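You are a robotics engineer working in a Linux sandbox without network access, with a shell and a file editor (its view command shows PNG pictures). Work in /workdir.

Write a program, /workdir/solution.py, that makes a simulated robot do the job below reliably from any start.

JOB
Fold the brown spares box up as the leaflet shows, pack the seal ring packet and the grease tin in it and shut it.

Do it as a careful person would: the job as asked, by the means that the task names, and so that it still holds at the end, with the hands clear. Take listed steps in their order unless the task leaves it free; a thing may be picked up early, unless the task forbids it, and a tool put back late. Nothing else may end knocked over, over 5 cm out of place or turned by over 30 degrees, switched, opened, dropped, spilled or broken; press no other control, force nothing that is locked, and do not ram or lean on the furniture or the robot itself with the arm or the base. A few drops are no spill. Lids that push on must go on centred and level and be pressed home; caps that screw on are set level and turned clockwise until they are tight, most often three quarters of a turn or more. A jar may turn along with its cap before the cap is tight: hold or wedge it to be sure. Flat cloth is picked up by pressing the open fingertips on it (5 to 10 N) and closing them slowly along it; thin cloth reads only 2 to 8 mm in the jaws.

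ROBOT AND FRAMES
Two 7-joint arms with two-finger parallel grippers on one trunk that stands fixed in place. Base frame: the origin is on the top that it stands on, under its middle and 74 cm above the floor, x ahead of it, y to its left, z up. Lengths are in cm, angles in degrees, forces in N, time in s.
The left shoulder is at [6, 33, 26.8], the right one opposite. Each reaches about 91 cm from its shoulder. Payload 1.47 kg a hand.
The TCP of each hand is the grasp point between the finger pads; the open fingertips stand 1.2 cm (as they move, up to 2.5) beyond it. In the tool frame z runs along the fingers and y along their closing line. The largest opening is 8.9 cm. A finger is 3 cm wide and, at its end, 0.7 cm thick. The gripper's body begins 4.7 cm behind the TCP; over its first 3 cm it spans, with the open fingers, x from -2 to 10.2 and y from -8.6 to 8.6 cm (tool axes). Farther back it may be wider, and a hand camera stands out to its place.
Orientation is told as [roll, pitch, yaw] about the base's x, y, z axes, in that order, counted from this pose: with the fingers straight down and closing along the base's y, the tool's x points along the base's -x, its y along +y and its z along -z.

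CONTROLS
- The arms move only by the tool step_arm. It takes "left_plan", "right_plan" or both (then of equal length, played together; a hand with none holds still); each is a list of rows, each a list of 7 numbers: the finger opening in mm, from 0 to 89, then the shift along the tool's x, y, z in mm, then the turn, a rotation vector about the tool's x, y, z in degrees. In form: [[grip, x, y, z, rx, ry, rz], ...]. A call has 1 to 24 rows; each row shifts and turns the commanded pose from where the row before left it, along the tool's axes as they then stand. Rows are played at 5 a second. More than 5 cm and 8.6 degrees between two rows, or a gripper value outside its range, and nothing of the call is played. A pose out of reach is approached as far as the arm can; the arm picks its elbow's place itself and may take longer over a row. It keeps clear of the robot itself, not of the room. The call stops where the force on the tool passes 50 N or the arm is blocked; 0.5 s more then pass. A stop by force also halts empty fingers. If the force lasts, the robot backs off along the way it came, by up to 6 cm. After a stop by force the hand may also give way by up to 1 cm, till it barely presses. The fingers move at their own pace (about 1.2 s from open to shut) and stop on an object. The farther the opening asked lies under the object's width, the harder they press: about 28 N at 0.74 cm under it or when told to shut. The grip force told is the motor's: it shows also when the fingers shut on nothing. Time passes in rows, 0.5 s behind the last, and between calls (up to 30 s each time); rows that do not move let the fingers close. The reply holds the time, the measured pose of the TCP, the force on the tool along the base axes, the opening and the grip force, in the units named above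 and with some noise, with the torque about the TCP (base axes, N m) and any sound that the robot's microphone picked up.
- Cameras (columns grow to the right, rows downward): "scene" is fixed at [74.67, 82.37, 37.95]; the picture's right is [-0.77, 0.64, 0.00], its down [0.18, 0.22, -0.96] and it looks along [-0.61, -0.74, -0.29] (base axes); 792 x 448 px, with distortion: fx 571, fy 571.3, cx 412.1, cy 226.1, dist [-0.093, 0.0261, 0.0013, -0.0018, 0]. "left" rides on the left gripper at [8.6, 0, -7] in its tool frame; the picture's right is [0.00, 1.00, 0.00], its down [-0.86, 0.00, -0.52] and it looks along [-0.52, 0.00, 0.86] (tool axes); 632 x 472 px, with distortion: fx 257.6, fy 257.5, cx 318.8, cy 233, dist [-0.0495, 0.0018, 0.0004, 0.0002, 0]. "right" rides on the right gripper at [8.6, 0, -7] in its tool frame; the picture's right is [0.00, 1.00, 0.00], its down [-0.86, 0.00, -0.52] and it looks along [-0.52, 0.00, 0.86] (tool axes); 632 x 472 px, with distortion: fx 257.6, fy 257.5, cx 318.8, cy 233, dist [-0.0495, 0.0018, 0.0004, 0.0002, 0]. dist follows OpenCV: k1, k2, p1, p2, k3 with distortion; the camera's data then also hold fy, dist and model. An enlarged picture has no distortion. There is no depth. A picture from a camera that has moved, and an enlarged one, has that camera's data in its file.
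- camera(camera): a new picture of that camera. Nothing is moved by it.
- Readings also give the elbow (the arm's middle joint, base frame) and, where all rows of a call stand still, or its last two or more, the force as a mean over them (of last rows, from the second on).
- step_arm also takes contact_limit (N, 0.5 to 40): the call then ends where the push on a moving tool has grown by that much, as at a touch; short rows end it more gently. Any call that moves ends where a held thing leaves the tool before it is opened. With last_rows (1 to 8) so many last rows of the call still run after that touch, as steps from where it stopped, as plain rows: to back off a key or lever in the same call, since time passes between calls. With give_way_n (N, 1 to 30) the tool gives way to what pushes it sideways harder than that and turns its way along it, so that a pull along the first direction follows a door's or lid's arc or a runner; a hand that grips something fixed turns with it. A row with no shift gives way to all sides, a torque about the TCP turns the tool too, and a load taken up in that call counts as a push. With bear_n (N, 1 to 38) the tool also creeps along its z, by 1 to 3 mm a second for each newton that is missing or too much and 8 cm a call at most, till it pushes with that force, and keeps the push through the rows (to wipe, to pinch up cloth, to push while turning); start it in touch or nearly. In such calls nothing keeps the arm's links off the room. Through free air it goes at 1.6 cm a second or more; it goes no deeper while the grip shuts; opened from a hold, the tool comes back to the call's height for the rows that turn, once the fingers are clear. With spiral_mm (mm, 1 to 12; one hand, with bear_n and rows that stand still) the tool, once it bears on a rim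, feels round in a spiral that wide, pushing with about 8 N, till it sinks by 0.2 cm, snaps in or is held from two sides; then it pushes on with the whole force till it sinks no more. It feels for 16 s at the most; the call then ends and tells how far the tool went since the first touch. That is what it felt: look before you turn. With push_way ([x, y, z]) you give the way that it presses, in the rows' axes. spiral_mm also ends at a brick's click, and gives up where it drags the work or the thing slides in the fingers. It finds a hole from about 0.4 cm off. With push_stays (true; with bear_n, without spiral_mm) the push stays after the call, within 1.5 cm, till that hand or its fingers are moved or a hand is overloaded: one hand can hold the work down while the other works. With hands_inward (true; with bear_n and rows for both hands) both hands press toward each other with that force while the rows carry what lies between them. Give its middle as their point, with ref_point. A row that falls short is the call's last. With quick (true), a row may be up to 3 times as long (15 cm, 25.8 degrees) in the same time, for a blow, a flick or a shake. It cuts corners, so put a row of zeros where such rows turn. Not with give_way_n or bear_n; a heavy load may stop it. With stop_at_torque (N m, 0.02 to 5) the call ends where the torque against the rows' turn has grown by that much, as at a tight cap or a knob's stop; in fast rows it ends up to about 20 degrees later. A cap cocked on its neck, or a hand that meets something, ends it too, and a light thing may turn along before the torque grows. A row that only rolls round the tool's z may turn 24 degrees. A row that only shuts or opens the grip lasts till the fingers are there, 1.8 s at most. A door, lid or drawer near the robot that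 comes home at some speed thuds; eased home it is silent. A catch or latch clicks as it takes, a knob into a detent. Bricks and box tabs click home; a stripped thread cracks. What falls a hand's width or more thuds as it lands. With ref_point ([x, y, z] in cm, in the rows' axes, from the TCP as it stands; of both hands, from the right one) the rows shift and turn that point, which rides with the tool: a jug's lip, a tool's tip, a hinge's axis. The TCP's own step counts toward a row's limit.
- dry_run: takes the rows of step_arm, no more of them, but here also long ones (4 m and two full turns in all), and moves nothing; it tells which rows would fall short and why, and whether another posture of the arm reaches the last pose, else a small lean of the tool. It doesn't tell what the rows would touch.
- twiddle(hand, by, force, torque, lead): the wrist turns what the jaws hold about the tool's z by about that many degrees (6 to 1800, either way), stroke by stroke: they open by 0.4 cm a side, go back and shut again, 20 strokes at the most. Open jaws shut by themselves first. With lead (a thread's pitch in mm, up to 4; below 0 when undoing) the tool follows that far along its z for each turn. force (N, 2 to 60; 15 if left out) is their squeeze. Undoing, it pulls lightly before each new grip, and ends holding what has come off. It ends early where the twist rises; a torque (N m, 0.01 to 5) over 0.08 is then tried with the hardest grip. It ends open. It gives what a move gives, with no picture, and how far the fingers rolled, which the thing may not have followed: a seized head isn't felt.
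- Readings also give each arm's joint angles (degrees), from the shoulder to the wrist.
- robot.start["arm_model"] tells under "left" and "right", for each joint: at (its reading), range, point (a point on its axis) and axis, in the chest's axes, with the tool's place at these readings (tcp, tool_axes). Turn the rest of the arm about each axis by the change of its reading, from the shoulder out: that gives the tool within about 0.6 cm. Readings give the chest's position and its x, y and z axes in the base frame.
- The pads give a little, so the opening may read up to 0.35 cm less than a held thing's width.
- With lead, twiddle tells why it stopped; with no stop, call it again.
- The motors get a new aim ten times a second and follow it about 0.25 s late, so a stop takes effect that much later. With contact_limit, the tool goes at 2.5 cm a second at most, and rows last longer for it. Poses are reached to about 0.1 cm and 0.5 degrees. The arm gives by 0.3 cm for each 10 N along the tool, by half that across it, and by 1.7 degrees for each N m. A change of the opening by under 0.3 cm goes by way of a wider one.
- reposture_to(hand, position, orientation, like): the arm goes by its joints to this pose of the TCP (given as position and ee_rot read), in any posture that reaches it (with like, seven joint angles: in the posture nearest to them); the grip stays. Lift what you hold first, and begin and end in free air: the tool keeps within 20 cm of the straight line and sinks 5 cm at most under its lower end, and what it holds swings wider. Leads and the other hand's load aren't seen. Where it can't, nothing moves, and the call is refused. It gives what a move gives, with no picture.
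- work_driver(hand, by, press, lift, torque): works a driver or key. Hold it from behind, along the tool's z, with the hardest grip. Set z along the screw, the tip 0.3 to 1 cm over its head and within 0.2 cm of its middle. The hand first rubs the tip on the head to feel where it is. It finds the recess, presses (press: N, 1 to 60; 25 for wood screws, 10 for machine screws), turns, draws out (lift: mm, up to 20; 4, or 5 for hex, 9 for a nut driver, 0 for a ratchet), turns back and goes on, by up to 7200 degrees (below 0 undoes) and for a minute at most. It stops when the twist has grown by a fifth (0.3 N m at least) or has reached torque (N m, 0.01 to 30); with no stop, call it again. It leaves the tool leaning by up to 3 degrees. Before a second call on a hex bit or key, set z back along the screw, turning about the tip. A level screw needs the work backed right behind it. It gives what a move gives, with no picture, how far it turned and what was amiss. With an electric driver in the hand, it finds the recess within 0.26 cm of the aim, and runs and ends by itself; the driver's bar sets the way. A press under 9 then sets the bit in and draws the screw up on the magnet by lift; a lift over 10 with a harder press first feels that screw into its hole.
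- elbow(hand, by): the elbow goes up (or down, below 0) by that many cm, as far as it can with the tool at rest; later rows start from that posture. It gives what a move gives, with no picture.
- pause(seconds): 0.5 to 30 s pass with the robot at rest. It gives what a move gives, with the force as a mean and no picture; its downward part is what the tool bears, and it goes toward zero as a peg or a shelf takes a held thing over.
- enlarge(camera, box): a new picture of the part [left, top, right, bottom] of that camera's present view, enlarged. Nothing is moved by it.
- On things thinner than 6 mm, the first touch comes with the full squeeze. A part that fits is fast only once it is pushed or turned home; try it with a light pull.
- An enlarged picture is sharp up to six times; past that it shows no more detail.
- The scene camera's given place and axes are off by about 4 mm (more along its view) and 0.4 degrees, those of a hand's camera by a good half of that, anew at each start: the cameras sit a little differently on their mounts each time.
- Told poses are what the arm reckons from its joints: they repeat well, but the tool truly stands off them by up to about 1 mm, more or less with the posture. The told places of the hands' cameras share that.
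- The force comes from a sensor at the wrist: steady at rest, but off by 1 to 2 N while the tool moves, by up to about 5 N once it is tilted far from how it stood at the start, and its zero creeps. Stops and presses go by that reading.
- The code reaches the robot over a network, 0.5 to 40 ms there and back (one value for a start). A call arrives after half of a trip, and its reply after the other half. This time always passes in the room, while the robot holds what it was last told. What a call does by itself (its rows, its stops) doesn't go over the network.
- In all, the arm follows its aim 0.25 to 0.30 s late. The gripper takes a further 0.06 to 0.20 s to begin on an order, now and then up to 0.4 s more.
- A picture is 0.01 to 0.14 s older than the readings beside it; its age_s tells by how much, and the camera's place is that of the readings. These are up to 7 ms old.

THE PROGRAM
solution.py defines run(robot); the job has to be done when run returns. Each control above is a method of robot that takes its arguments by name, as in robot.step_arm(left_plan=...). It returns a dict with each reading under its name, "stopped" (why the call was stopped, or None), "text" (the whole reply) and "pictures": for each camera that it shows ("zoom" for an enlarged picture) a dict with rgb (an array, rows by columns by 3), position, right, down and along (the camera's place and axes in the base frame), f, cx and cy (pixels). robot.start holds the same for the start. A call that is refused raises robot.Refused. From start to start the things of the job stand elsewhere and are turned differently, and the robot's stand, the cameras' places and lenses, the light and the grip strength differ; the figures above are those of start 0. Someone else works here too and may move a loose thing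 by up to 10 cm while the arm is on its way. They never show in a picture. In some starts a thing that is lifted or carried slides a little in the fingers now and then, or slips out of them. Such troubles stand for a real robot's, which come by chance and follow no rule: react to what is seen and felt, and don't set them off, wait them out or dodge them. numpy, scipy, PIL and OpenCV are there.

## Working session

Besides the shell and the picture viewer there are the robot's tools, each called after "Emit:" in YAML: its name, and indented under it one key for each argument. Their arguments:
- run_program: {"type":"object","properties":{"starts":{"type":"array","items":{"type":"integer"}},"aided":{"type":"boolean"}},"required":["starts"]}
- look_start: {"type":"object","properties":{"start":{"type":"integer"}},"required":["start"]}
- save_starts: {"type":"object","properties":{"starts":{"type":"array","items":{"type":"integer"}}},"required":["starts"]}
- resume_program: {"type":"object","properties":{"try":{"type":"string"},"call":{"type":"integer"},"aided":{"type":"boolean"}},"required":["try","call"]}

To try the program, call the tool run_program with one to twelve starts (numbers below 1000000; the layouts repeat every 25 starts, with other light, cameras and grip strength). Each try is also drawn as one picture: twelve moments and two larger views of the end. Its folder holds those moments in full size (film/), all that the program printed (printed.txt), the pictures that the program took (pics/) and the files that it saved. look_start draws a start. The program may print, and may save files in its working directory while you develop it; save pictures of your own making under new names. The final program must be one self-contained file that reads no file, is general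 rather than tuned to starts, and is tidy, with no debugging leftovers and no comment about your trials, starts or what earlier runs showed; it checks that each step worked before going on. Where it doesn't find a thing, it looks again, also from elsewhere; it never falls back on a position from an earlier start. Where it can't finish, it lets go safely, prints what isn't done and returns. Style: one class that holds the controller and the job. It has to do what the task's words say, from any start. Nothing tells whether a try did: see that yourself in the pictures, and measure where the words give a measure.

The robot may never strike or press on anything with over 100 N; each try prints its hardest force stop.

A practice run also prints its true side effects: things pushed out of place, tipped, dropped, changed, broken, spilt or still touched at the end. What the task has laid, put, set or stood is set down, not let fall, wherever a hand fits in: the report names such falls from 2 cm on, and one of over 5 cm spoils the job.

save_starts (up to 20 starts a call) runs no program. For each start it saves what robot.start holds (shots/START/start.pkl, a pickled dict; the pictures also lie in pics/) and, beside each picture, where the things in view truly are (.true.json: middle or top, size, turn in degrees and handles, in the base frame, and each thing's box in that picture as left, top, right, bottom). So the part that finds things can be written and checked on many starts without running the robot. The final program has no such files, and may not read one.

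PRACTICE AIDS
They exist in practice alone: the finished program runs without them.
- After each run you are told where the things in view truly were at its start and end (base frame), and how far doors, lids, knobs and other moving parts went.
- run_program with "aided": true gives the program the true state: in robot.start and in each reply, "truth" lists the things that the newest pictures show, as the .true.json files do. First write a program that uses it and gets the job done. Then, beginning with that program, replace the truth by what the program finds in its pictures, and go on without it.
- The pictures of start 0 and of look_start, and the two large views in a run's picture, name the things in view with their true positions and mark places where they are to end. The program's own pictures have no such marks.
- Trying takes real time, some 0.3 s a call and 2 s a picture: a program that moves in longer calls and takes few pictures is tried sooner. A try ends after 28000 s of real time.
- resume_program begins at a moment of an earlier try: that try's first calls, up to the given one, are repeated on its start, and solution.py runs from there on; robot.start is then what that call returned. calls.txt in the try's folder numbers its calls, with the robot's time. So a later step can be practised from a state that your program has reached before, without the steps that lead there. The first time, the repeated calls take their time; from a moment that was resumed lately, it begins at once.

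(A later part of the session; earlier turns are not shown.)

Emit:
run_program:
  starts: [68,74,51,52,53,69,70,72]
  aided: true

```text
start 68: the program ran to its end; ended at 238 s after 145 calls; force stops 0; side effects: none; picture: runs/076_start68/film.png
truly, at the start (base frame, cm): brown spares box middle [15.2, -12.4, 0.2], turned -177.0 degrees; seal ring packet middle [2.4, 15.1, 0.9], turned -104.0 degrees; brown spares box inside top [15.2, -12.5, 0.3], turned -177.0 degrees; grease tin middle [14.4, 15.6, 0.9], turned -158.0 degrees; leaflet middle [44.1, -8.8, 13.3], turned -102.0 degrees; brown spares box left back ear middle [27.6, -24.0, 0.2], turned to 0.0 degrees (shut 90.0, open 0.0); brown spares box left side middle [27.0, -11.8, 0.2], turned to 0.0 degrees (shut 90.0, open 0.0); brown spares box left front ear middle [26.4, 0.4, 0.2], turned to -0.0 degrees (shut 90.0, open 0.0); marker pen middle [45.0, 34.0, 0.9], turned -70.0 degrees; brown spares box left lid wing middle [27.2, -36.3, 0.2], turned to 0.0 degrees (shut 90.0, open 0.0); brown spares box back wall middle [15.8, -24.7, 0.2], turned to -0.0 degrees (shut 90.0, open 0.0); brown spares box inner wall middle [14.3, 5.9, 0.2], turned to -0.0 degrees (shut 90.0, open 0.0); brown spares box wall top middle [14.4, 2.9, 0.2], turned to -0.0 degrees (shut 90.0, open 0.0); brown spares box front wall middle [14.6, -0.1, 0.2], turned to -0.0 degrees (shut 90.0, open 0.0); brown spares box lid middle [16.4, -36.5, 0.2], turned to 0.0 degrees (shut 90.0, open 0.0)
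truly, at the end (base frame, cm): brown spares box middle [15.2, -12.4, 0.2], turned -177.0 degrees; seal ring packet middle [30.9, 26.5, 0.9], turned -107.0 degrees; brown spares box inside top [15.2, -12.5, 0.3], turned -177.0 degrees; grease tin middle [38.2, 37.0, 0.9], turned -169.0 degrees; leaflet middle [44.1, -8.8, 13.3], turned -102.0 degrees; brown spares box left lid wing middle [27.2, -36.3, 0.2], turned to 0.0 degrees (shut 90.0, open 0.0); brown spares box left back ear middle [27.6, -24.0, 0.2], turned to 0.0 degrees (shut 90.0, open 0.0); brown spares box left front ear middle [26.4, 0.4, 0.2], turned to -0.0 degrees (shut 90.0, open 0.0); brown spares box left side middle [27.0, -11.8, 0.2], turned to 0.0 degrees (shut 90.0, open 0.0); brown spares box lid middle [16.4, -36.5, 0.2], turned to 0.0 degrees (shut 90.0, open 0.0); brown spares box back wall middle [15.8, -24.7, 0.2], turned to -0.0 degrees (shut 90.0, open 0.0); brown spares box lid flap middle [16.9, -47.8, 0.2], turned to 0.0 degrees (shut 90.0, open 0.0); brown spares box front wall middle [14.6, -0.1, 0.2], turned to -0.0 degrees (shut 90.0, open 0.0); brown spares box wall top middle [14.4, 2.9, 0.2], turned to -0.0 degrees (shut 90.0, open 0.0); brown spares box inner wall middle [14.3, 5.9, 0.2], turned to -0.0 degrees (shut 90.0, open 0.0); brown spares box right lid wing middle [5.6, -37.4, 0.2], turned to 0.0 degrees (shut 90.0, open 0.0)
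truly, parts that move: brown spares box left back ear turns from 90 (shut) to 0 (open) degrees: 0 at the start, 0 to 0 on the way, 0 at the end; brown spares box left side turns from 90 (shut) to 0 (open) degrees: 0 at the start, 0 to 0 on the way, 0 at the end; brown spares box left front ear turns from 90 (shut) to 0 (open) degrees: -0 at the start, -0 to -0 on the way, -0 at the end; brown spares box left lid wing turns from 90 (shut) to 0 (open) degrees: 0 at the start, 0 to 0 on the way, 0 at the end; brown spares box back wall turns from 90 (shut) to 0 (open) degrees: -0 at the start, -0 to -0 on the way, -0 at the end; brown spares box inner wall turns from 90 (shut) to 0 (open) degrees: -0 at the start, -0 to -0 on the way, -0 at the end; brown spares box wall top turns from 90 (shut) to 0 (open) degrees: -0 at the start, -0 to -0 on the way, -0 at the end; brown spares box front wall turns from 90 (shut) to 0 (open) degrees: -0 at the start, -0 to -0 on the way, -0 at the end

start 74: the program ran to its end; ended at 1805 s after 1036 calls; force stops 0; side effects: none; picture: runs/076_start74/film.png
truly, at the start (base frame, cm): brown spares box middle [7.6, 16.8, 0.2], turned -180.0 degrees; seal ring packet middle [-0.6, 46.9, 0.9], turned -115.0 degrees; brown spares box inside top [7.6, 16.6, 0.3], turned -180.0 degrees; grease tin middle [22.7, 45.8, 0.9], turned -28.0 degrees; leaflet middle [36.7, 5.4, 13.3], turned -90.0 degrees; brown spares box left back ear middle [19.4, 4.5, 0.2], turned to 0.0 degrees (shut 90.0, open 0.0); brown spares box left side middle [19.4, 16.8, 0.2], turned to 0.0 degrees (shut 90.0, open 0.0); brown spares box left lid wing middle [18.4, -7.7, 0.2], turned to 0.0 degrees (shut 90.0, open 0.0); brown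 spares box left front ear middle [19.4, 29.0, 0.2], turned to -0.0 degrees (shut 90.0, open 0.0)
truly, at the end (base frame, cm): brown spares box middle [14.5, 6.3, 0.2], turned -165.0 degrees; brown spares box inside top [14.5, 6.1, 0.3], turned -165.0 degrees; brown spares box wall top middle [12.1, 15.3, 5.5], turned to 82.6 degrees (shut 90.0, open 0.0); brown spares box lid middle [14.6, 5.7, 5.1], turned to 93.5 degrees (shut 90.0, open 0.0); brown spares box inner wall middle [12.1, 14.9, 2.9], turned to 96.5 degrees (shut 90.0, open 0.0); brown spares box front wall middle [12.0, 15.6, 2.8], turned to 89.5 degrees (shut 90.0, open 0.0); brown spares box lid flap middle [12.3, 14.5, 2.6], turned to 86.5 degrees (shut 90.0, open 0.0); brown spares box left front ear middle [18.1, 16.9, 2.8], turned to 89.6 degrees (shut 90.0, open 0.0); brown spares box right lid wing middle [6.2, 3.7, 3.0], turned to 90.1 degrees (shut 90.0, open 0.0); brown spares box right side middle [5.6, 3.9, 2.8], turned to 89.8 degrees (shut 90.0, open 0.0); brown spares box left lid wing middle [22.8, 8.1, 3.0], turned to 95.0 degrees (shut 90.0, open 0.0); brown spares box back wall middle [17.0, -3.1, 2.8], turned to 88.5 degrees (shut 90.0, open 0.0); brown spares box left side middle [23.3, 8.6, 2.8], turned to 89.8 degrees (shut 90.0, open 0.0); leaflet middle [36.8, 5.4, 13.3], turned -90.0 degrees; ring binder middle [42.0, -48.9, 15.9], turned -90.0 degrees
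truly, parts that move: brown spares box left back ear turns from 90 (shut) to 0 (open) degrees: 0 at the start, -25 to 170.9 on the way, 96.4 at the end; brown spares box left side turns from 90 (shut) to 0 (open) degrees: 0 at the start, 0 to 145.3 on the way, 89.8 at the end; brown spares box left lid wing turns from 90 (shut) to 0 (open) degrees: 0 at the start, 0 to 161.4 on the way, 95 at the end; brown spares box left front ear turns from 90 (shut) to 0 (open) degrees: -0 at the start, -25.1 to 149.7 on the way, 89.6 at the end; brown spares box front wall turns from 90 (shut) to 0 (open) degrees: -0 at the start, -0 to 90.5 on the way, 89.5 at the end; brown spares box lid flap turns from 90 (shut) to 0 (open) degrees: 0 at the start, 0 to 130.9 on the way, 86.5 at the end; brown spares box lid turns from 90 (shut) to 0 (open) degrees: 0 at the start, -3.1 to 93.5 on the way, 93.5 at the end; brown spares box wall top turns from 90 (shut) to 0 (open) degrees: -0 at the start, -0 to 95.9 on the way, 82.6 at the end

start 51: the program ran to its end; ended at 1243 s after 745 calls; force stops 0; side effects: none; picture: runs/076_start51/film.png
truly, at the start (base frame, cm): brown spares box middle [18.6, 12.5, 0.2], turned -19.0 degrees; seal ring packet middle [23.1, -23.0, 0.9], turned -156.0 degrees; brown spares box inside top [18.6, 12.6, 0.3], turned -19.0 degrees; grease tin middle [8.8, -22.2, 0.9], turned -108.0 degrees; brown spares box right side middle [29.7, 8.5, 0.2], turned to 0.0 degrees (shut 90.0, open 0.0); brown spares box right back ear middle [33.8, 20.1, 0.2], turned to 0.0 degrees (shut 90.0, open 0.0); brown spares box right front ear middle [25.6, -3.0, 0.2], turned to -0.0 degrees (shut 90.0, open 0.0)
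truly, at the end (base frame, cm): brown spares box inside top [25.1, -6.0, 0.3], turned 2.0 degrees; brown spares box wall top middle [25.4, -15.5, 5.5], turned to 80.8 degrees (shut 90.0, open 0.0); brown spares box lid middle [25.1, -5.5, 5.1], turned to 94.2 degrees (shut 90.0, open 0.0); brown spares box left lid wing middle [16.6, -6.1, 3.0], turned to 94.5 degrees (shut 90.0, open 0.0); brown spares box left side middle [16.0, -6.5, 2.8], turned to 89.7 degrees (shut 90.0, open 0.0); brown spares box inner wall middle [25.4, -15.2, 3.0], turned to 98.3 degrees (shut 90.0, open 0.0); brown spares box front wall middle [25.4, -15.9, 2.8], turned to 89.5 degrees (shut 90.0, open 0.0); brown spares box lid flap middle [25.4, -14.7, 2.6], turned to 85.6 degrees (shut 90.0, open 0.0); brown spares box back wall middle [24.8, 3.6, 2.8], turned to 87.8 degrees (shut 90.0, open 0.0); brown spares box right lid wing middle [33.8, -5.5, 3.0], turned to 90.0 degrees (shut 90.0, open 0.0); brown spares box right side middle [34.3, -5.9, 2.8], turned to 89.7 degrees (shut 90.0, open 0.0); leaflet middle [-16.8, 12.6, 13.3], turned 88.0 degrees
truly, parts that move: brown spares box right side turns from 90 (shut) to 0 (open) degrees: 0 at the start, 0 to 146 on the way, 89.7 at the end; brown spares box right back ear turns from 90 (shut) to 0 (open) degrees: 0 at the start, -26.9 to 162.2 on the way, 90.3 at the end; brown spares box right front ear turns from 90 (shut) to 0 (open) degrees: -0 at the start, -27 to 152.8 on the way, 89.6 at the end; brown spares box right lid wing turns from 90 (shut) to 0 (open) degrees: 0 at the start, 0 to 160.4 on the way, 90 at the end; brown spares box back wall turns from 90 (shut) to 0 (open) degrees: -0 at the start, -1.8 to 90.5 on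 the way, 87.8 at the end; brown spares box lid turns from 90 (shut) to 0 (open) degrees: 0 at the start, -2.8 to 94.2 on the way, 94.2 at the end; brown spares box left back ear turns from 90 (shut) to 0 (open) degrees: 0 at the start, -24.9 to 163.6 on the way, 90.4 at the end; brown spares box left side turns from 90 (shut) to 0 (open) degrees: 0 at the start, 0 to 145.3 on the way, 89.7 at the end

start 52: the program ran to its end; ended at 1102 s after 657 calls; force stops 0; side effects: none; picture: runs/076_start52/film.png
truly, at the start (base frame, cm): brown spares box middle [18.3, 0.0, 0.2], turned -6.0 degrees; seal ring packet middle [27.5, -30.2, 0.9], turned -175.0 degrees; brown spares box inside top [18.4, 0.2, 0.3], turned -6.0 degrees; grease tin middle [17.6, -32.4, 0.9], turned 154.0 degrees; brown spares box right side middle [30.1, -1.3, 0.2], turned to 0.0 degrees (shut 90.0, open 0.0); brown spares box right front ear middle [28.7, -13.5, 0.2], turned to -0.0 degrees (shut 90.0, open 0.0); brown spares box right back ear middle [31.4, 10.9, 0.2], turned to 0.0 degrees (shut 90.0, open 0.0); brown spares box front wall middle [17.0, -12.2, 0.2], turned to -0.0 degrees (shut 90.0, open 0.0); brown spares box wall top middle [16.6, -15.2, 0.2], turned to -0.0 degrees (shut 90.0, open 0.0); brown spares box back wall middle [19.7, 12.3, 0.2], turned to -0.0 degrees (shut 90.0, open 0.0); brown spares box inner wall middle [16.3, -18.1, 0.2], turned to -0.0 degrees (shut 90.0, open 0.0); brown spares box right lid wing middle [31.8, 23.1, 0.2], turned to 0.0 degrees (shut 90.0, open 0.0)
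truly, at the end (base frame, cm): brown spares box inside top [24.6, -6.1, 0.3], turned -18.0 degrees; brown spares box wall top middle [21.6, -15.2, 5.5], turned to 81.5 degrees (shut 90.0, open 0.0); brown spares box lid middle [24.7, -5.6, 5.1], turned to 94.1 degrees (shut 90.0, open 0.0); brown spares box inner wall middle [21.7, -14.8, 2.9], turned to 97.7 degrees (shut 90.0, open 0.0); brown spares box front wall middle [21.5, -15.5, 2.8], turned to 89.5 degrees (shut 90.0, open 0.0); brown spares box lid flap middle [21.8, -14.4, 2.6], turned to 85.8 degrees (shut 90.0, open 0.0); brown spares box left lid wing middle [16.6, -3.2, 3.0], turned to 95.2 degrees (shut 90.0, open 0.0); brown spares box left side middle [15.8, -3.4, 2.8], turned to 89.7 degrees (shut 90.0, open 0.0); brown spares box right lid wing middle [32.9, -8.6, 3.0], turned to 89.8 degrees (shut 90.0, open 0.0); brown spares box right side middle [33.2, -9.2, 2.8], turned to 89.7 degrees (shut 90.0, open 0.0); brown spares box back wall middle [27.6, 3.0, 2.8], turned to 88.0 degrees (shut 90.0, open 0.0)
truly, parts that move: brown spares box right side turns from 90 (shut) to 0 (open) degrees: 0 at the start, 0 to 144 on the way, 89.7 at the end; brown spares box right front ear turns from 90 (shut) to 0 (open) degrees: -0 at the start, -21.4 to 148.6 on the way, 89.6 at the end; brown spares box right back ear turns from 90 (shut) to 0 (open) degrees: 0 at the start, -21.4 to 164.2 on the way, 91.5 at the end; brown spares box front wall turns from 90 (shut) to 0 (open) degrees: -0 at the start, -0 to 90.5 on the way, 89.5 at the end; brown spares box wall top turns from 90 (shut) to 0 (open) degrees: -0 at the start, -0 to 97.2 on the way, 81.5 at the end; brown spares box back wall turns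 from 90 (shut) to 0 (open) degrees: -0 at the start, -2.2 to 90.6 on the way, 88 at the end; brown spares box inner wall turns from 90 (shut) to 0 (open) degrees: -0 at the start, -0 to 109 on the way, 97.7 at the end; brown spares box right lid wing turns from 90 (shut) to 0 (open) degrees: 0 at the start, 0 to 159.9 on the way, 89.8 at the end

start 53: the program ran to its end; ended at 1279 s after 751 calls; force stops 0; side effects: none; picture: runs/076_start53/film.png
truly, at the start (base frame, cm): brown spares box middle [17.4, 13.3, 0.2], turned -10.0 degrees; seal ring packet middle [20.2, -15.1, 0.9], turned -133.0 degrees; brown spares box inside top [17.4, 13.5, 0.3], turned -10.0 degrees; grease tin middle [8.2, -23.6, 0.9], turned 26.0 degrees; brown spares box right side middle [29.0, 11.2, 0.2], turned to 0.0 degrees (shut 90.0, open 0.0); brown spares box right front ear middle [26.8, -0.8, 0.2], turned to -0.0 degrees (shut 90.0, open 0.0); brown spares box right back ear middle [31.2, 23.3, 0.2], turned to 0.0 degrees (shut 90.0, open 0.0); brown spares box front wall middle [15.2, 1.2, 0.2], turned to -0.0 degrees (shut 90.0, open 0.0); brown spares box right lid wing middle [32.4, 35.5, 0.2], turned to 0.0 degrees (shut 90.0, open 0.0); brown spares box back wall middle [19.6, 25.5, 0.2], turned to -0.0 degrees (shut 90.0, open 0.0); brown spares box wall top middle [14.6, -1.7, 0.2], turned to -0.0 degrees (shut 90.0, open 0.0); brown spares box inner wall middle [14.1, -4.6, 0.2], turned to -0.0 degrees (shut 90.0, open 0.0)
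truly, at the end (base frame, cm): brown spares box inside top [24.6, -6.1, 0.3], turned -12.0 degrees; brown spares box wall top middle [22.6, -15.4, 5.5], turned to 81.0 degrees (shut 90.0, open 0.0); brown spares box lid middle [24.7, -5.5, 5.3], turned to 93.2 degrees (shut 90.0, open 0.0); brown spares box right lid wing middle [33.1, -7.7, 3.2], turned to 89.7 degrees (shut 90.0, open 0.0); brown spares box right side middle [33.5, -8.2, 2.8], turned to 89.7 degrees (shut 90.0, open 0.0); brown spares box lid flap middle [22.7, -14.6, 2.9], turned to 86.6 degrees (shut 90.0, open 0.0); brown spares box inner wall middle [22.7, -15.0, 2.9], turned to 98.1 degrees (shut 90.0, open 0.0); brown spares box front wall middle [22.5, -15.7, 2.8], turned to 89.5 degrees (shut 90.0, open 0.0); brown spares box back wall middle [26.6, 3.3, 2.8], turned to 87.8 degrees (shut 90.0, open 0.0); brown spares box left lid wing middle [16.3, -4.1, 3.2], turned to 94.3 degrees (shut 90.0, open 0.0); brown spares box left side middle [15.6, -4.3, 2.8], turned to 89.5 degrees (shut 90.0, open 0.0)
truly, parts that move: brown spares box right side turns from 90 (shut) to 0 (open) degrees: 0 at the start, 0 to 144.8 on the way, 89.7 at the end; brown spares box right front ear turns from 90 (shut) to 0 (open) degrees: -0 at the start, -23.7 to 153.2 on the way, 89.6 at the end; brown spares box right back ear turns from 90 (shut) to 0 (open) degrees: 0 at the start, -23.6 to 160.1 on the way, 90.3 at the end; brown spares box front wall turns from 90 (shut) to 0 (open) degrees: -0 at the start, -0 to 90.5 on the way, 89.5 at the end; brown spares box right lid wing turns from 90 (shut) to 0 (open) degrees: 0 at the start, 0 to 160.7 on the way, 89.7 at the end; brown spares box back wall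 turns from 90 (shut) to 0 (open) degrees: -0 at the start, -2.4 to 90.6 on the way, 87.8 at the end; brown spares box wall top turns from 90 (shut) to 0 (open) degrees: -0 at the start, -0 to 97.1 on the way, 81 at the end; brown spares box inner wall turns from 90 (shut) to 0 (open) degrees: -0 at the start, -0 to 108.6 on the way, 98.1 at the end

start 69: the program ran to its end; ended at 1082 s after 651 calls; force stops 0; side effects: none; picture: runs/076_start69/film.png
truly, at the start (base frame, cm): brown spares box middle [19.4, 16.8, 0.2], turned -4.0 degrees; seal ring packet middle [16.1, -20.3, 0.9], turned 100.0 degrees; brown spares box inside top [19.4, 17.0, 0.3], turned -4.0 degrees; grease tin middle [2.4, -11.1, 0.9], turned 144.0 degrees; brown spares box right side middle [31.2, 16.0, 0.2], turned to -0.0 degrees (shut 90.0, open 0.0); brown spares box right back ear middle [32.0, 28.3, 0.2], turned to 0.0 degrees (shut 90.0, open 0.0); brown spares box right front ear middle [30.4, 3.8, 0.2], turned to -0.0 degrees (shut 90.0, open 0.0); brown spares box right lid wing middle [31.9, 40.5, 0.2], turned to 0.0 degrees (shut 90.0, open 0.0); brown spares box back wall middle [20.3, 29.1, 0.2], turned to -0.0 degrees (shut 90.0, open 0.0); brown spares box front wall middle [18.6, 4.5, 0.2], turned to -0.0 degrees (shut 90.0, open 0.0); brown spares box inner wall middle [18.2, -1.4, 0.2], turned to -0.0 degrees (shut 90.0, open 0.0); brown spares box wall top middle [18.4, 1.6, 0.2], turned to -0.0 degrees (shut 90.0, open 0.0); brown spares box lid middle [21.1, 40.9, 0.2], turned to 0.0 degrees (shut 90.0, open 0.0)
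truly, at the end (base frame, cm): brown spares box middle [24.0, -6.2, 0.2], turned -15.0 degrees; brown spares box inside top [24.1, -6.1, 0.3], turned -15.0 degrees; brown spares box wall top middle [21.7, -15.3, 5.5], turned to 81.6 degrees (shut 90.0, open 0.0); brown spares box lid middle [24.2, -5.6, 5.2], turned to 93.2 degrees (shut 90.0, open 0.0); brown spares box inner wall middle [21.8, -14.9, 2.9], turned to 97.6 degrees (shut 90.0, open 0.0); brown spares box lid flap middle [21.9, -14.5, 2.8], turned to 86.7 degrees (shut 90.0, open 0.0); brown spares box front wall middle [21.6, -15.6, 2.8], turned to 89.5 degrees (shut 90.0, open 0.0); brown spares box left lid wing middle [15.9, -3.7, 3.1], turned to 94.8 degrees (shut 90.0, open 0.0); brown spares box left side middle [15.2, -3.9, 2.8], turned to 89.6 degrees (shut 90.0, open 0.0); brown spares box right front ear middle [27.7, -16.8, 2.8], turned to 89.6 degrees (shut 90.0, open 0.0); brown spares box back wall middle [26.5, 3.2, 2.8], turned to 88.1 degrees (shut 90.0, open 0.0); brown spares box right lid wing middle [32.5, -8.1, 3.1], turned to 89.9 degrees (shut 90.0, open 0.0); brown spares box right side middle [32.9, -8.5, 2.8], turned to 89.7 degrees (shut 90.0, open 0.0)
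truly, parts that move: brown spares box right side turns from 90 (shut) to 0 (open) degrees: -0 at the start, -0 to 142.3 on the way, 89.7 at the end; brown spares box right back ear turns from 90 (shut) to 0 (open) degrees: 0 at the start, -16.9 to 167.4 on the way, 93.1 at the end; brown spares box right front ear turns from 90 (shut) to 0 (open) degrees: -0 at the start, -16.9 to 155.8 on the way, 89.6 at the end; brown spares box right lid wing turns from 90 (shut) to 0 (open) degrees: 0 at the start, 0 to 159.7 on the way, 89.9 at the end; brown spares box back wall turns from 90 (shut) to 0 (open) degrees: -0 at the start, -0.2 to 90.6 on the way, 88.1 at the end; brown spares box front wall turns from 90 (shut) to 0 (open) degrees: -0 at the start, -0.3 to 90.5 on the way, 89.5 at the end; brown spares box inner wall turns from 90 (shut) to 0 (open) degrees: -0 at the start, -0 to 108.5 on the way, 97.6 at the end; brown spares box wall top turns from 90 (shut) to 0 (open) degrees: -0 at the start, -0 to 96.9 on the way, 81.6 at the end

start 70: the program ran to its end; ended at 1045 s after 616 calls; force stops 0; side effects: none; picture: runs/076_start70/film.png
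truly, at the start (base frame, cm): brown spares box middle [19.4, -10.0, 0.2], turned -2.0 degrees; seal ring packet middle [18.4, -51.5, 0.9], turned 145.0 degrees; brown spares box inside top [19.4, -9.9, 0.3], turned -2.0 degrees; grease tin middle [25.7, -36.9, 0.9], turned 155.0 degrees; brown spares box right side middle [31.2, -10.5, 0.2], turned to 0.0 degrees (shut 90.0, open 0.0); brown spares box right back ear middle [31.7, 1.8, 0.2], turned to 0.0 degrees (shut 90.0, open 0.0); brown spares box right front ear middle [30.8, -22.7, 0.2], turned to -0.0 degrees (shut 90.0, open 0.0); brown spares box right lid wing middle [31.1, 14.0, 0.2], turned to 0.0 degrees (shut 90.0, open 0.0); marker pen middle [-15.0, -54.0, 0.9], turned 110.0 degrees; parts bin middle [-19.0, -91.0, 6.3], turned 90.0 degrees; brown spares box back wall middle [19.9, 2.3, 0.2], turned to -0.0 degrees (shut 90.0, open 0.0); brown spares box front wall middle [19.0, -22.4, 0.2], turned to -0.0 degrees (shut 90.0, open 0.0); brown spares box wall top middle [18.9, -25.3, 0.2], turned to -0.0 degrees (shut 90.0, open 0.0); brown spares box lid middle [20.3, 14.1, 0.2], turned to 0.0 degrees (shut 90.0, open 0.0); brown spares box inner wall middle [18.8, -28.3, 0.2], turned to -0.0 degrees (shut 90.0, open 0.0)
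truly, at the end (base frame, cm): brown spares box inside top [25.9, -6.5, 0.3], turned -12.0 degrees; brown spares box wall top middle [24.0, -15.9, 5.5], turned to 81.0 degrees (shut 90.0, open 0.0); brown spares box lid middle [26.0, -6.0, 5.1], turned to 94.2 degrees (shut 90.0, open 0.0); brown spares box inner wall middle [24.1, -15.5, 2.9], turned to 98.2 degrees (shut 90.0, open 0.0); brown spares box front wall middle [23.9, -16.2, 2.8], turned to 89.5 degrees (shut 90.0, open 0.0); brown spares box lid flap middle [24.2, -15.0, 2.6], turned to 85.6 degrees (shut 90.0, open 0.0); brown spares box right lid wing middle [34.5, -8.1, 3.0], turned to 90.0 degrees (shut 90.0, open 0.0); brown spares box right side middle [34.9, -8.6, 2.8], turned to 89.7 degrees (shut 90.0, open 0.0); brown spares box left lid wing middle [17.6, -4.5, 3.0], turned to 94.3 degrees (shut 90.0, open 0.0); brown spares box left side middle [16.9, -4.8, 2.8], turned to 89.7 degrees (shut 90.0, open 0.0); brown spares box back wall middle [27.9, 2.9, 2.8], turned to 87.8 degrees (shut 90.0, open 0.0)
truly, parts that move: brown spares box right side turns from 90 (shut) to 0 (open) degrees: 0 at the start, 0 to 145.7 on the way, 89.7 at the end; brown spares box right back ear turns from 90 (shut) to 0 (open) degrees: 0 at the start, -26.1 to 166.9 on the way, 90.2 at the end; brown spares box right front ear turns from 90 (shut) to 0 (open) degrees: -0 at the start, -26.1 to 148.2 on the way, 89.6 at the end; brown spares box right lid wing turns from 90 (shut) to 0 (open) degrees: 0 at the start, 0 to 160.3 on the way, 90 at the end; brown spares box back wall turns from 90 (shut) to 0 (open) degrees: -0 at the start, -1.6 to 90.6 on the way, 87.8 at the end; brown spares box front wall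 turns from 90 (shut) to 0 (open) degrees: -0 at the start, -0 to 90.5 on the way, 89.5 at the end; brown spares box wall top turns from 90 (shut) to 0 (open) degrees: -0 at the start, -0.1 to 97.1 on the way, 81 at the end; brown spares box lid turns from 90 (shut) to 0 (open) degrees: 0 at the start, -2.7 to 94.2 on the way, 94.2 at the end

start 72: the program ran to its end; ended at 1189 s after 733 calls; force stops 1, the hardest at 50 N; side effects: none; picture: runs/076_start72/film.png
truly, at the start (base frame, cm): brown spares box middle [19.3, 12.2, 0.2], turned -4.0 degrees; seal ring packet middle [29.7, -17.1, 0.9], turned -14.0 degrees; brown spares box inside top [19.3, 12.4, 0.3], turned -4.0 degrees; grease tin middle [9.2, -14.9, 0.9], turned 76.0 degrees; brown spares box right back ear middle [32.0, 23.5, 0.2], turned to 0.0 degrees (shut 90.0, open 0.0); brown spares box right side middle [31.1, 11.3, 0.2], turned to 0.0 degrees (shut 90.0, open 0.0); brown spares box right front ear middle [30.1, -0.9, 0.2], turned to -0.0 degrees (shut 90.0, open 0.0); brown spares box right lid wing middle [32.0, 35.8, 0.2], turned to 0.0 degrees (shut 90.0, open 0.0); brown spares box back wall middle [20.3, 24.5, 0.2], turned to -0.0 degrees (shut 90.0, open 0.0); brown spares box inner wall middle [17.9, -6.0, 0.2], turned to -0.0 degrees (shut 90.0, open 0.0); brown spares box wall top middle [18.1, -3.1, 0.2], turned to -0.0 degrees (shut 90.0, open 0.0); brown spares box lid middle [21.2, 36.3, 0.2], turned to 0.0 degrees (shut 90.0, open 0.0); brown spares box front wall middle [18.3, -0.1, 0.2], turned to -0.0 degrees (shut 90.0, open 0.0); brown spares box left back ear middle [8.5, 25.4, 0.2], turned to 0.0 degrees (shut 90.0, open 0.0);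 brown spares box left side middle [7.5, 13.1, 0.2], turned to 0.0 degrees (shut 90.0, open 0.0)
truly, at the end (base frame, cm): brown spares box wall top middle [21.4, -15.2, 5.5], turned to 81.4 degrees (shut 90.0, open 0.0); brown spares box lid middle [25.0, -5.8, 5.2], turned to 93.5 degrees (shut 90.0, open 0.0); brown spares box inner wall middle [21.6, -14.8, 2.9], turned to 97.8 degrees (shut 90.0, open 0.0); brown spares box lid flap middle [21.7, -14.4, 2.7], turned to 86.4 degrees (shut 90.0, open 0.0); brown spares box front wall middle [21.3, -15.5, 2.8], turned to 89.5 degrees (shut 90.0, open 0.0); brown spares box right lid wing middle [33.0, -9.2, 3.1], turned to 90.1 degrees (shut 90.0, open 0.0); brown spares box right side middle [33.3, -9.7, 2.8], turned to 89.7 degrees (shut 90.0, open 0.0); brown spares box left lid wing middle [16.9, -3.0, 3.1], turned to 94.2 degrees (shut 90.0, open 0.0); brown spares box left side middle [16.2, -3.2, 2.8], turned to 89.7 degrees (shut 90.0, open 0.0); brown spares box back wall middle [28.3, 2.6, 2.8], turned to 88.1 degrees (shut 90.0, open 0.0)
truly, parts that move: brown spares box right back ear turns from 90 (shut) to 0 (open) degrees: 0 at the start, -22.2 to 165.5 on the way, 92.9 at the end; brown spares box right side turns from 90 (shut) to 0 (open) degrees: 0 at the start, 0 to 144.3 on the way, 89.7 at the end; brown spares box right front ear turns from 90 (shut) to 0 (open) degrees: -0 at the start, -22.2 to 154.1 on the way, 89.6 at the end; brown spares box right lid wing turns from 90 (shut) to 0 (open) degrees: 0 at the start, 0 to 160.2 on the way, 90.1 at the end; brown spares box back wall turns from 90 (shut) to 0 (open) degrees: -0 at the start, -2 to 90.6 on the way, 88.1 at the end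; brown spares box inner wall turns from 90 (shut) to 0 (open) degrees: -0 at the start, -0 to 108 on the way, 97.8 at the end; brown spares box wall top turns from 90 (shut) to 0 (open) degrees: -0 at the start, -0 to 97 on the way, 81.4 at the end; brown spares box lid turns from 90 (shut) to 0 (open) degrees: 0 at the start, -2.7 to 93.5 on the way, 93.5 at the end
```

```bash
cd /workdir && wc -l src/* && dev/c 076 68 | cut -c1-260 | head -60
```

```text
  308 src/a_geo.py
   91 src/b_arm.py
  159 src/c_mov.py
  180 src/d_plan.py
  228 src/e_vis.py
  297 src/f_fold.py
  219 src/g_pack.py
  105 src/h_job.py
 1587 total
== 68 #16 @15,-12,183 
set packet aside: #145 s[-0.1 0.6] g[0.1 0.8] END t238 real 219 cpu 33
```

```bash
cd /workdir && cat src/g_pack*
```

```text
    # ---- Packing ----

    def in_box_frame(self, place):
        axes, origin = self.frame(self.place)
        return np.r_[(place[:2] - origin[:2]) @ axes[:2, :2], heading(turn(Z, place[2])[:, 0] @ axes)]

    def in_base_frame(self, place):
        axes, origin = self.frame(self.place)
        return np.r_[axes[:2, :2] @ place[:2] + origin[:2], heading(axes @ turn(Z, place[2])[:, 0])]

    def free_spots(self, name):
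        """The places in the tray that keep an item clear of the other one and of where the wings and the flap go in."""
        spots = [np.r_[placed(np.array([(7.2 - ITEMS[name].max(), aside)]), (0, 0, yaw))[0], yaw]
                 for yaw in (0, 90, 180, 270) for aside in (2, -2)]
        others = [placed(points_on(ITEMS[other]), self.in_box_frame(self.items[other])) for other in self.packed - {name}]
        gaps = [min([1.1] + [length(placed(ITEMS[name], spot)[:, None] - other).min() for other in others])
                for spot in spots]
        return [spot for spot, between_them in zip(spots, gaps) if between_them > max(gaps) - .2]

    def leeway(self, name, taken):
        """A map of how far an item would keep off these cells, the other item and all that isn't bare table."""
        others = [placed(ITEMS[other], place) for other, place in self.items.items() if other != name and place is not None]
        return distance_to(taken | covered(others) | ~self.table | ~self.bare) - ITEMS[name].max()

    def off_tall(self):
        """A map of the distance to the robot and to all else that is taller than the box."""
        return np.minimum(self.off_posts(GRID), distance_to(self.heights(ITEMS) > RIM))

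    def cramped(self, name, room):
        """Whether an item is hemmed in, or lies too near to where the robot stands to be taken with so much room."""
        off_posts = self.off_posts(placed(points_on(ITEMS[name]), self.items[name])).min()
        return room < -1 or off_posts < (10 if room < ENOUGH else 4)

    def draw_out(self, name):
        """Draws an item out into the open under the fingertips, since the open hand can't get round it where it lies."""
        at, start = self.items[name][:2], self.in_box_frame(self.items[name])
        ends = at + ring(7, 16)
        merit = (np.minimum(self.off_tall(), 14) + np.minimum(GRID[..., 0], 22) / 2
                 + 1.5 * np.minimum(self.leeway(name, self.swept(self.place)), 4))[cells(ends)]
        merit[~self.table[cells(ends[:, None] + ring(4, 4))].all(1)] = -99
        away = self.in_box_frame(np.r_[at, heading(min(at - self.posts()[:, :2], key=length))])[2]
        top, ways = placed(ITEMS[name] * (1 - 1.3 / ITEMS[name].max(0)), start), []
        for k in np.argsort(-merit)[:min(3, sum(merit > merit.max() - 2))]:
            pull = (self.in_box_frame(np.r_[ends[k], 0]) - start) * (1, 1, 0)
            for (facing, share), lean, yaw in product(((heading(pull), 0), (away, 1)), (15, 30, 42), (90, -90)):
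                outward = turn(Z, facing)[:2, 0]
                tips = np.r_[start[:2] + (top[(top @ outward).argmax()] - start[:2]) * share, ITEM_HEIGHT]
                pose = standing(tool(tips, facing + yaw, lean * outward))
                ways.append(Way(None, [pose, shifted(pose, pull)]))
        return self.draw(self.off_card(ways, 2), 6)

    def draw(self, ways, newtons):
        """Presses the fingertips on something and draws it along."""
        part, _ = yield [ways, self.idle()]
        self.press(part.hand, part.path[0], newtons)
        self.move({part.hand: [shifted(self.here(part.hand), part.path[1].p - part.path[0].p)]}, contact_limit=12)

    def carry(self, name, spots):
        """Takes an item by its width and sets it down on one of the places that spots() gives."""
        def pose(place, yaw, lean, z, opening):
            grasp = tool(np.r_[place[:2] + (cos(yaw), sin(yaw)) * np.array(lean / 50), z], yaw,
                         (-lean * cos(yaw), -lean * sin(yaw)), ITEM_WIDTH)
            return shifted(grasp, Z * 1.5 * abs(sin(lean)))._replace(g=opening)

        x, y, _ = self.items[name]
        start, front, ways = self.in_box_frame(self.items[name]), self.in_box_frame(np.array([max(x, 21), y, 0])), []
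        for lean, yaw in product((0, 15, -15, 30, 42), start[2] + np.arange(0, 360, 180 if len(ITEMS[name]) == 4 else 45)):
            ends = [(spot, spot[2] + flip) for spot in spots() for flip in (0, 180) if lean * cos(flip) >= 0]
            ends.sort(key=lambda end: -cos(end[1] - yaw))
            for k in sorted(np.unique([spot[:2] for spot, _ in ends], True, axis=0)[1])[:4]:
                spot, end = ends[k]
                ways.append(Way(spot, [pose(start, yaw, lean, .3, 76), pose(start, yaw, lean, RIM + 2.5, ITEM_WIDTH),
                                       pose(front, yaw, lean, RIM + 2.5, ITEM_WIDTH),
                                       pose(spot, end, lean, RIM + 2.5, ITEM_WIDTH), pose(spot, end, lean, .6, ITEM_WIDTH)]))
        part, _ = yield [self.off_card(ways, 1), self.idle()]
        hand, (*way, end) = part.hand, [pose._replace(g=0) for pose in part.path[1:]]
        self.move({hand: part.path[:1]}, .3)
        self.carrying = True
        if abs(self.grip(hand, 0) - ITEM_WIDTH) > 7:
            raise RuntimeError('the grasp failed')
        self.items[name] = None
        self.move({hand: way}, 2.5)
        self.items[name] = self.in_base_frame(part.style)
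        if self.move({hand: [shifted(end, Z * .5)]}, contact_limit=5):
            print(f'The {name} touched something on its way down.')
        else:
            self.zero[hand] = np.array(self.reading[f'{hand}_contact_force'])
            self.move({hand: [shifted(end, Z * -.5)]}, .1, contact_limit=3)
        self.grip(hand, ITEM_WIDTH + 12)

    def search(self, name):
        """Looks along the table till the item is found."""
        for x, y, pitch in (24, 18, 25), (24, 40, 20), (20, 50, 30), (27, 22, -10):
            if self.items[name] is None:
                self.engage([[Way(None, [self.local(tool(np.array([x, side, 30]), yaw, (pitch, 0), 89))]) for yaw in (0, 180)]
                             for side in (y, -y)])
                self.find_items([self.picture(hand) for hand in HANDS])
        if self.items[name] is None:
            raise RuntimeError('it is nowhere to be seen')

    # ---- Moving the box ----

    def moved(self, pose, place):
        """A pose as it would stand if it went along with the box to another place."""
        (axes, origin), (new_axes, new_origin) = self.frame(self.place), self.frame(place)
        return Pose((new_axes @ pose.p + new_origin - origin) @ axes, axes.T @ new_axes @ pose.R, pose.g)

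    def drag(self, place):
        """Drags the flat blank some way toward a place under both hands, which slip on it a little."""
        ends = np.array([(0, -3), (0, 25)])
        share = min(1, 12 / length(placed(ends, place) - placed(ends, self.place)).max())
        place, roles = self.place + (place - self.place) * share, []
        for out, rows in (-1, (-5, -14)), (1, (22, 8)):
            poses = [tool(np.array([u, v, CARD]), yaw) for u in (0, 4, -4, 7, -7, 11) for v in rows for yaw in (out * 90, 0, 180)]
            paths = [[pose, shifted(pose, 1.25 * (self.moved(pose, place).p - pose.p))] for pose in poses]
            roles.append([Way(None, path) for path in paths if all(map(self.over_table, path))])
        parts = yield roles
        self.move({part.hand: [shifted(part.path[0], Z * .1)] for part in parts})
        self.move({part.hand: [self.here(part.hand)] * 6 + [shifted(part.path[1], Z * .1)] for part in parts}, .8, bear_n=7)
        self.place = place

    def slide(self, place):
        """Takes the box by a side wall and slides it to a place."""
        ways = [Way(None, [astride, *(self.moved(astride, at) for at in np.linspace(self.place, place, 4))])
                for astride, _ in self.pinches(SIDES, (3, 0, 5.5, -3, -5.5), [0])]
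        part, _ = yield [ways, self.idle()]
        self.pinch(part)
        self.move({part.hand: [pose._replace(g=0) for pose in part.path[2:]]}, 1.2)
        self.grip(part.hand, part.path[0].g)
        inside = {name: self.in_box_frame(self.items[name]) for name in self.packed}
        self.place = place
        self.items.update({name: self.in_base_frame(spot) for name, spot in inside.items()})

    def lying(self, points, places):
        """Points of the box frame in the base frame, with the box at a place or at each of many."""
        return at_height(placed(points * (self.mirror, 1, 1), places), points[:, 2])

    def card_off_posts(self, places, creases=()):
        """How far the raised card keeps off where the robot stands, with the box at these places."""
        (x, y), angle = np.moveaxis(self.posts()[:, :2] - places[..., None, :2], -1, 0), places[..., 2:]
        posts = np.stack([(x * cos(angle) + y * sin(angle)) * self.mirror, y * cos(angle) - x * sin(angle)], -1)
        return (KDTree(self.raised_points(creases)[:, :2]).query(posts)[0] - self.posts()[:, 2]).min(-1)

    def well_placed(self, places, creases, margin=0):
        """Whether at these places the box stands firmly on the table and is free to be folded."""
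        free = self.card_off_posts(places, creases) > .4 + margin
        firm = self.table[cells(places[..., None, :2] + ring(5.5 + margin, 4))].all(-1)
        return free & firm

    def swept(self, place):
        """The map cells that the box passes over on its way to a place."""
        return covered(self.lying(self.box_points(), np.linspace(self.place, place, 5)))

    def clear_of(self, swept, name):
        at = self.items[name]
        return at is None or name in self.packed or distance_to(swept)[cells(placed(ITEMS[name], at))].min() > 1.2

    def likely_places(self, step):
        """The places that the box can be brought to, where it is well placed and the hands alone would have room."""
        def hand_fits(pose):
            balls = self.lying(hand_balls(pose.g) @ pose.R.T + pose.p, places)
            room = (free_around(field, balls) - RADII[HAND]).min(1), gap(balls, RADII[HAND], fixed[:, :3], fixed[:, 3])
            return (np.minimum(*room) > ENOUGH) | (pose.p[2] > 30)

        height, card = self.heights(ITEMS), at_height(rim_of(self.box_points()), 0)
        field, off_things = distance_field(height), distance_to((height > 0) & (self.off_posts(GRID) > 0))
        fixed = np.concatenate([POLE_BALLS[:8]] + [self.body(hand)[:3] for hand in HANDS])
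        places = np.array(list(product(np.arange(11, 36, .75), range(-45, 46, 3), range(-42, 43, 6)))) + Z * 90 * (1 - self.mirror)
        places = places[self.well_placed(places, step.creases, .7)]
        tight = min(.5, self.card_off_posts(self.place))
        for share in 1, .8, .6, .4, .2:
            on_the_way = self.place + (places - self.place) * share
            places = places[(self.card_off_posts(on_the_way) > tight) &
                            (off_things[cells(self.lying(card, on_the_way))].min(1) >= share)]
        for ways in filter(None, next(step.action())):
            places = places[np.any([np.all(list(map(hand_fits, way.path)), 0) for way in ways], 0)]
        return places

    def better_place(self, step, room):
        """A place of the box where the arms have clearly more room for a step than here, or None."""
        here, best, places = self.place, (room + .5, None), self.likely_places(step)
        cost = abs(places - (24.5, -6 * self.mirror, 90 - 90 * self.mirror)) @ (.5, .3, .08) + abs(places - here) @ (.1, .1, .02)
        for name, at in self.items.items():
            if at is not None and name not in self.packed:
                cost += 1.5 * (length(self.lying(self.box_points()[::7], places) - at * (1, 1, 0)).min(1) < ITEMS[name].max() + 3)
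        for _ in places[:16]:
            place = places[cost.argmin()]
            aside = [name for name in ITEMS if name in self.packed or not self.clear_of(self.swept(place), name)]
            self.place = place
            self.map_room(aside)
            room, self.place = self.prepare(step.action())[0], here
            cost += np.interp(abs(places - place) @ (.5, .3, .1), (0, .1, 2), (99, min(3, AMPLE - room), 0))
            if room > best[0]:
                best = room, place
            if room > 2 * ENOUGH:
                break
        self.map_room()
        return best[1]

    def parking(self, name, swept):
        """Places on the bare table where an item is handy, and well out of the box's way."""
        merit = (12 * self.leeway(name, swept).clip(max=2.5) + 4 * (self.off_tall() - ITEMS[name].max()).clip(max=7.5)
                 + distance_to(swept).clip(max=15) / 2 - length(GRID - self.items[name][:2]) / 25
                 - abs(GRID[..., 0] - 30).clip(14) / 4 - length(GRID).clip(52) / 3)
        spots, least = [], merit.max() - 6
        while len(spots) < 4 and merit.max() > least:
            spots.append(GRID.reshape(-1, 2)[merit.argmax()])
            merit -= np.interp(length(GRID - spots[-1]), (8, 40), (6, 0))
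        return [self.in_box_frame(np.r_[spot, yaw]) for spot in spots for yaw in (0, 90, 180, 270)]

    def move_box(self, place):
        """Clears the items out of the way and brings the box to a place."""
        swept = self.swept(place)
        steps = [Step(f'set the {name} aside', partial(self.clear_of, swept, name),
                      partial(self.carry, name, partial(self.parking, name, swept)), item=name)
                 for name in sorted(ITEMS, key=lambda name: self.items[name] is not None and self.cramped(name, 0))]
        action = partial(self.slide if self.folded(SIDES, 33) else self.drag, place)
        self.work(steps + [Step('move the box', lambda: (abs(self.place - place) < (.9, 1.2, 3)).all(), action)], 10)
```

```bash
cd /workdir && cat src/h_job*
```

```text
    # ---- The job ----

    def folded(self, names, angle):
        return all(self.angle[name] > angle for name in names)

    def is_shut(self):
        return self.angle['back wall'] + self.angle['lid'] > 175

    def stands(self, name, angle):
        """Whether a panel's crease is set. A side whose ears are in can't be bent any farther."""
        return name in self.creased and self.angle[name] > angle or any(PANELS[ear].parent == name for ear in self.creased)

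    def steps(self):
        """The leaflet's steps, with the packing before the last one."""
        def raising(label, names):
            return Step(f'raise the {label}', partial(self.folded, names, 33), partial(self.raise_pair, names), names)

        def setting(name, action, angle, least, *also):
            return Step(f'fold the {name}', partial(self.stands, name, least), partial(action, name, angle), (name, *also))

        return [
            Step('set the leaflet back', lambda: self.setback() < 2, lambda: self.shift_leaflet(X * self.setback())),
            raising('sides', SIDES),
            *(setting(name, self.overfold, 150, 68) for name in SIDES),
            *(setting(name, self.fold_ear, 153, 76, PANELS[name].parent) for name in FRONT_EARS),
            *(setting(name, self.fold_ear, 165, 80, PANELS[name].parent) for name in BACK_EARS),
            Step('square the sides', lambda: self.squared, self.square_sides, SIDES),
            Step('roll the front wall over', partial(self.folded, FRONT[:1], 70), self.roll_front, FRONT + SIDES),
            Step('lock the front wall', lambda: self.locked, self.lock_front, FRONT[:1]),
            Step('fold the back wall up', lambda: 'back wall' in self.creased, self.raise_back, SEESAW),
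            Step('lay the lid open', lambda: sum(map(self.angle.get, SEESAW)) < 5 or self.folded(WINGS, 33), self.lay_open,
                 SEESAW),
            raising('wings', WINGS),
            *(setting(name, self.overfold, 161, 75) for name in WINGS),
            setting('flap', self.fold_flap, 129, 45),
            *(Step(f'pack the {name}', partial(self.packed.__contains__, name),
                   partial(self.carry, name, partial(self.free_spots, name)), item=name) for name in ITEMS),
            Step('shut the lid', self.is_shut, self.shut, ('lid', 'flap')),
            Step('make way for the leaflet', lambda: length(self.out_of_the_way() - self.place) < 1.5, self.make_way),
            Step('put the leaflet back', lambda: self.leaflet_home is None or length((self.leaflet_home - self.leaflet)[:2]) < 2.5,
                 lambda: self.shift_leaflet(self.leaflet_home - self.leaflet))]

    def prepare(self, action):
        """Plans an action. Returns the room for it, the action as it waits for its parts, its roles and the parts."""
        roles = next(action)
        room, parts = self.plan(roles)
        return room, action, roles, parts

    def attempt(self, step, may_move):
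        """Gets ready for a step, makes sure that nothing has been moved meanwhile, and carries it out."""
        for tolerance in .05, .05, .12, .2, .4, .6:
            if step.item:
                self.search(step.item)
            if step.done():
                return
            self.map_room([step.item])
            room, action, roles, parts = self.prepare(step.action())
            if step.item and self.cramped(step.item, room):
                drawing = self.prepare(self.draw_out(step.item))
                if drawing[0] > min(room, 0):
                    room, action, roles, parts = drawing
            if may_move and not self.well_placed(self.place, step.creases):
                room = -9
            if may_move and room < ENOUGH and self.angle['back wall'] < 45:
                may_move, place = False, self.better_place(step, room)
                if place is not None:
                    self.move_box(place)
                    continue
            parts = self.engage(roles, parts)
            if self.undisturbed(step, tolerance) and self.descend(parts, step) and self.undisturbed(step, tolerance):
                with suppress(StopIteration):
                    action.send(parts)
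                return
            self.retreat()
        raise RuntimeError('things are not where they were seen')

    def work(self, steps, most):
        """Attempts the first step that the pictures don't show as done, till none is left."""
        tries = Counter()
        while step := next((step for step in steps if not step.done()), None):
            if tries[step.label] == most:
                raise RuntimeError(f'could not {step.label}')
            if not tries[step.label]:
                self.tried = []
            tries[step.label] += 1
            try:
                self.attempt(step, step.creases and tries[step.label] <= 2)
            except (RuntimeError, self.robot.Refused) as trouble:
                print(f'Trying to {step.label}: {trouble}.')
            self.inspect(step.creases)

    def run(self):
        steps = self.steps()
        try:
            self.retreat()
            self.survey()
            self.work(steps, 6)
            print('The box is folded, packed and shut.')
        except (RuntimeError, self.robot.Refused) as trouble:
            self.retreat()
            print(f'Stopped: {trouble}. Not done:', '; '.join(step.label for step in steps if not step.done()))


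def run(robot):
    BoxPacker(robot).run()
```

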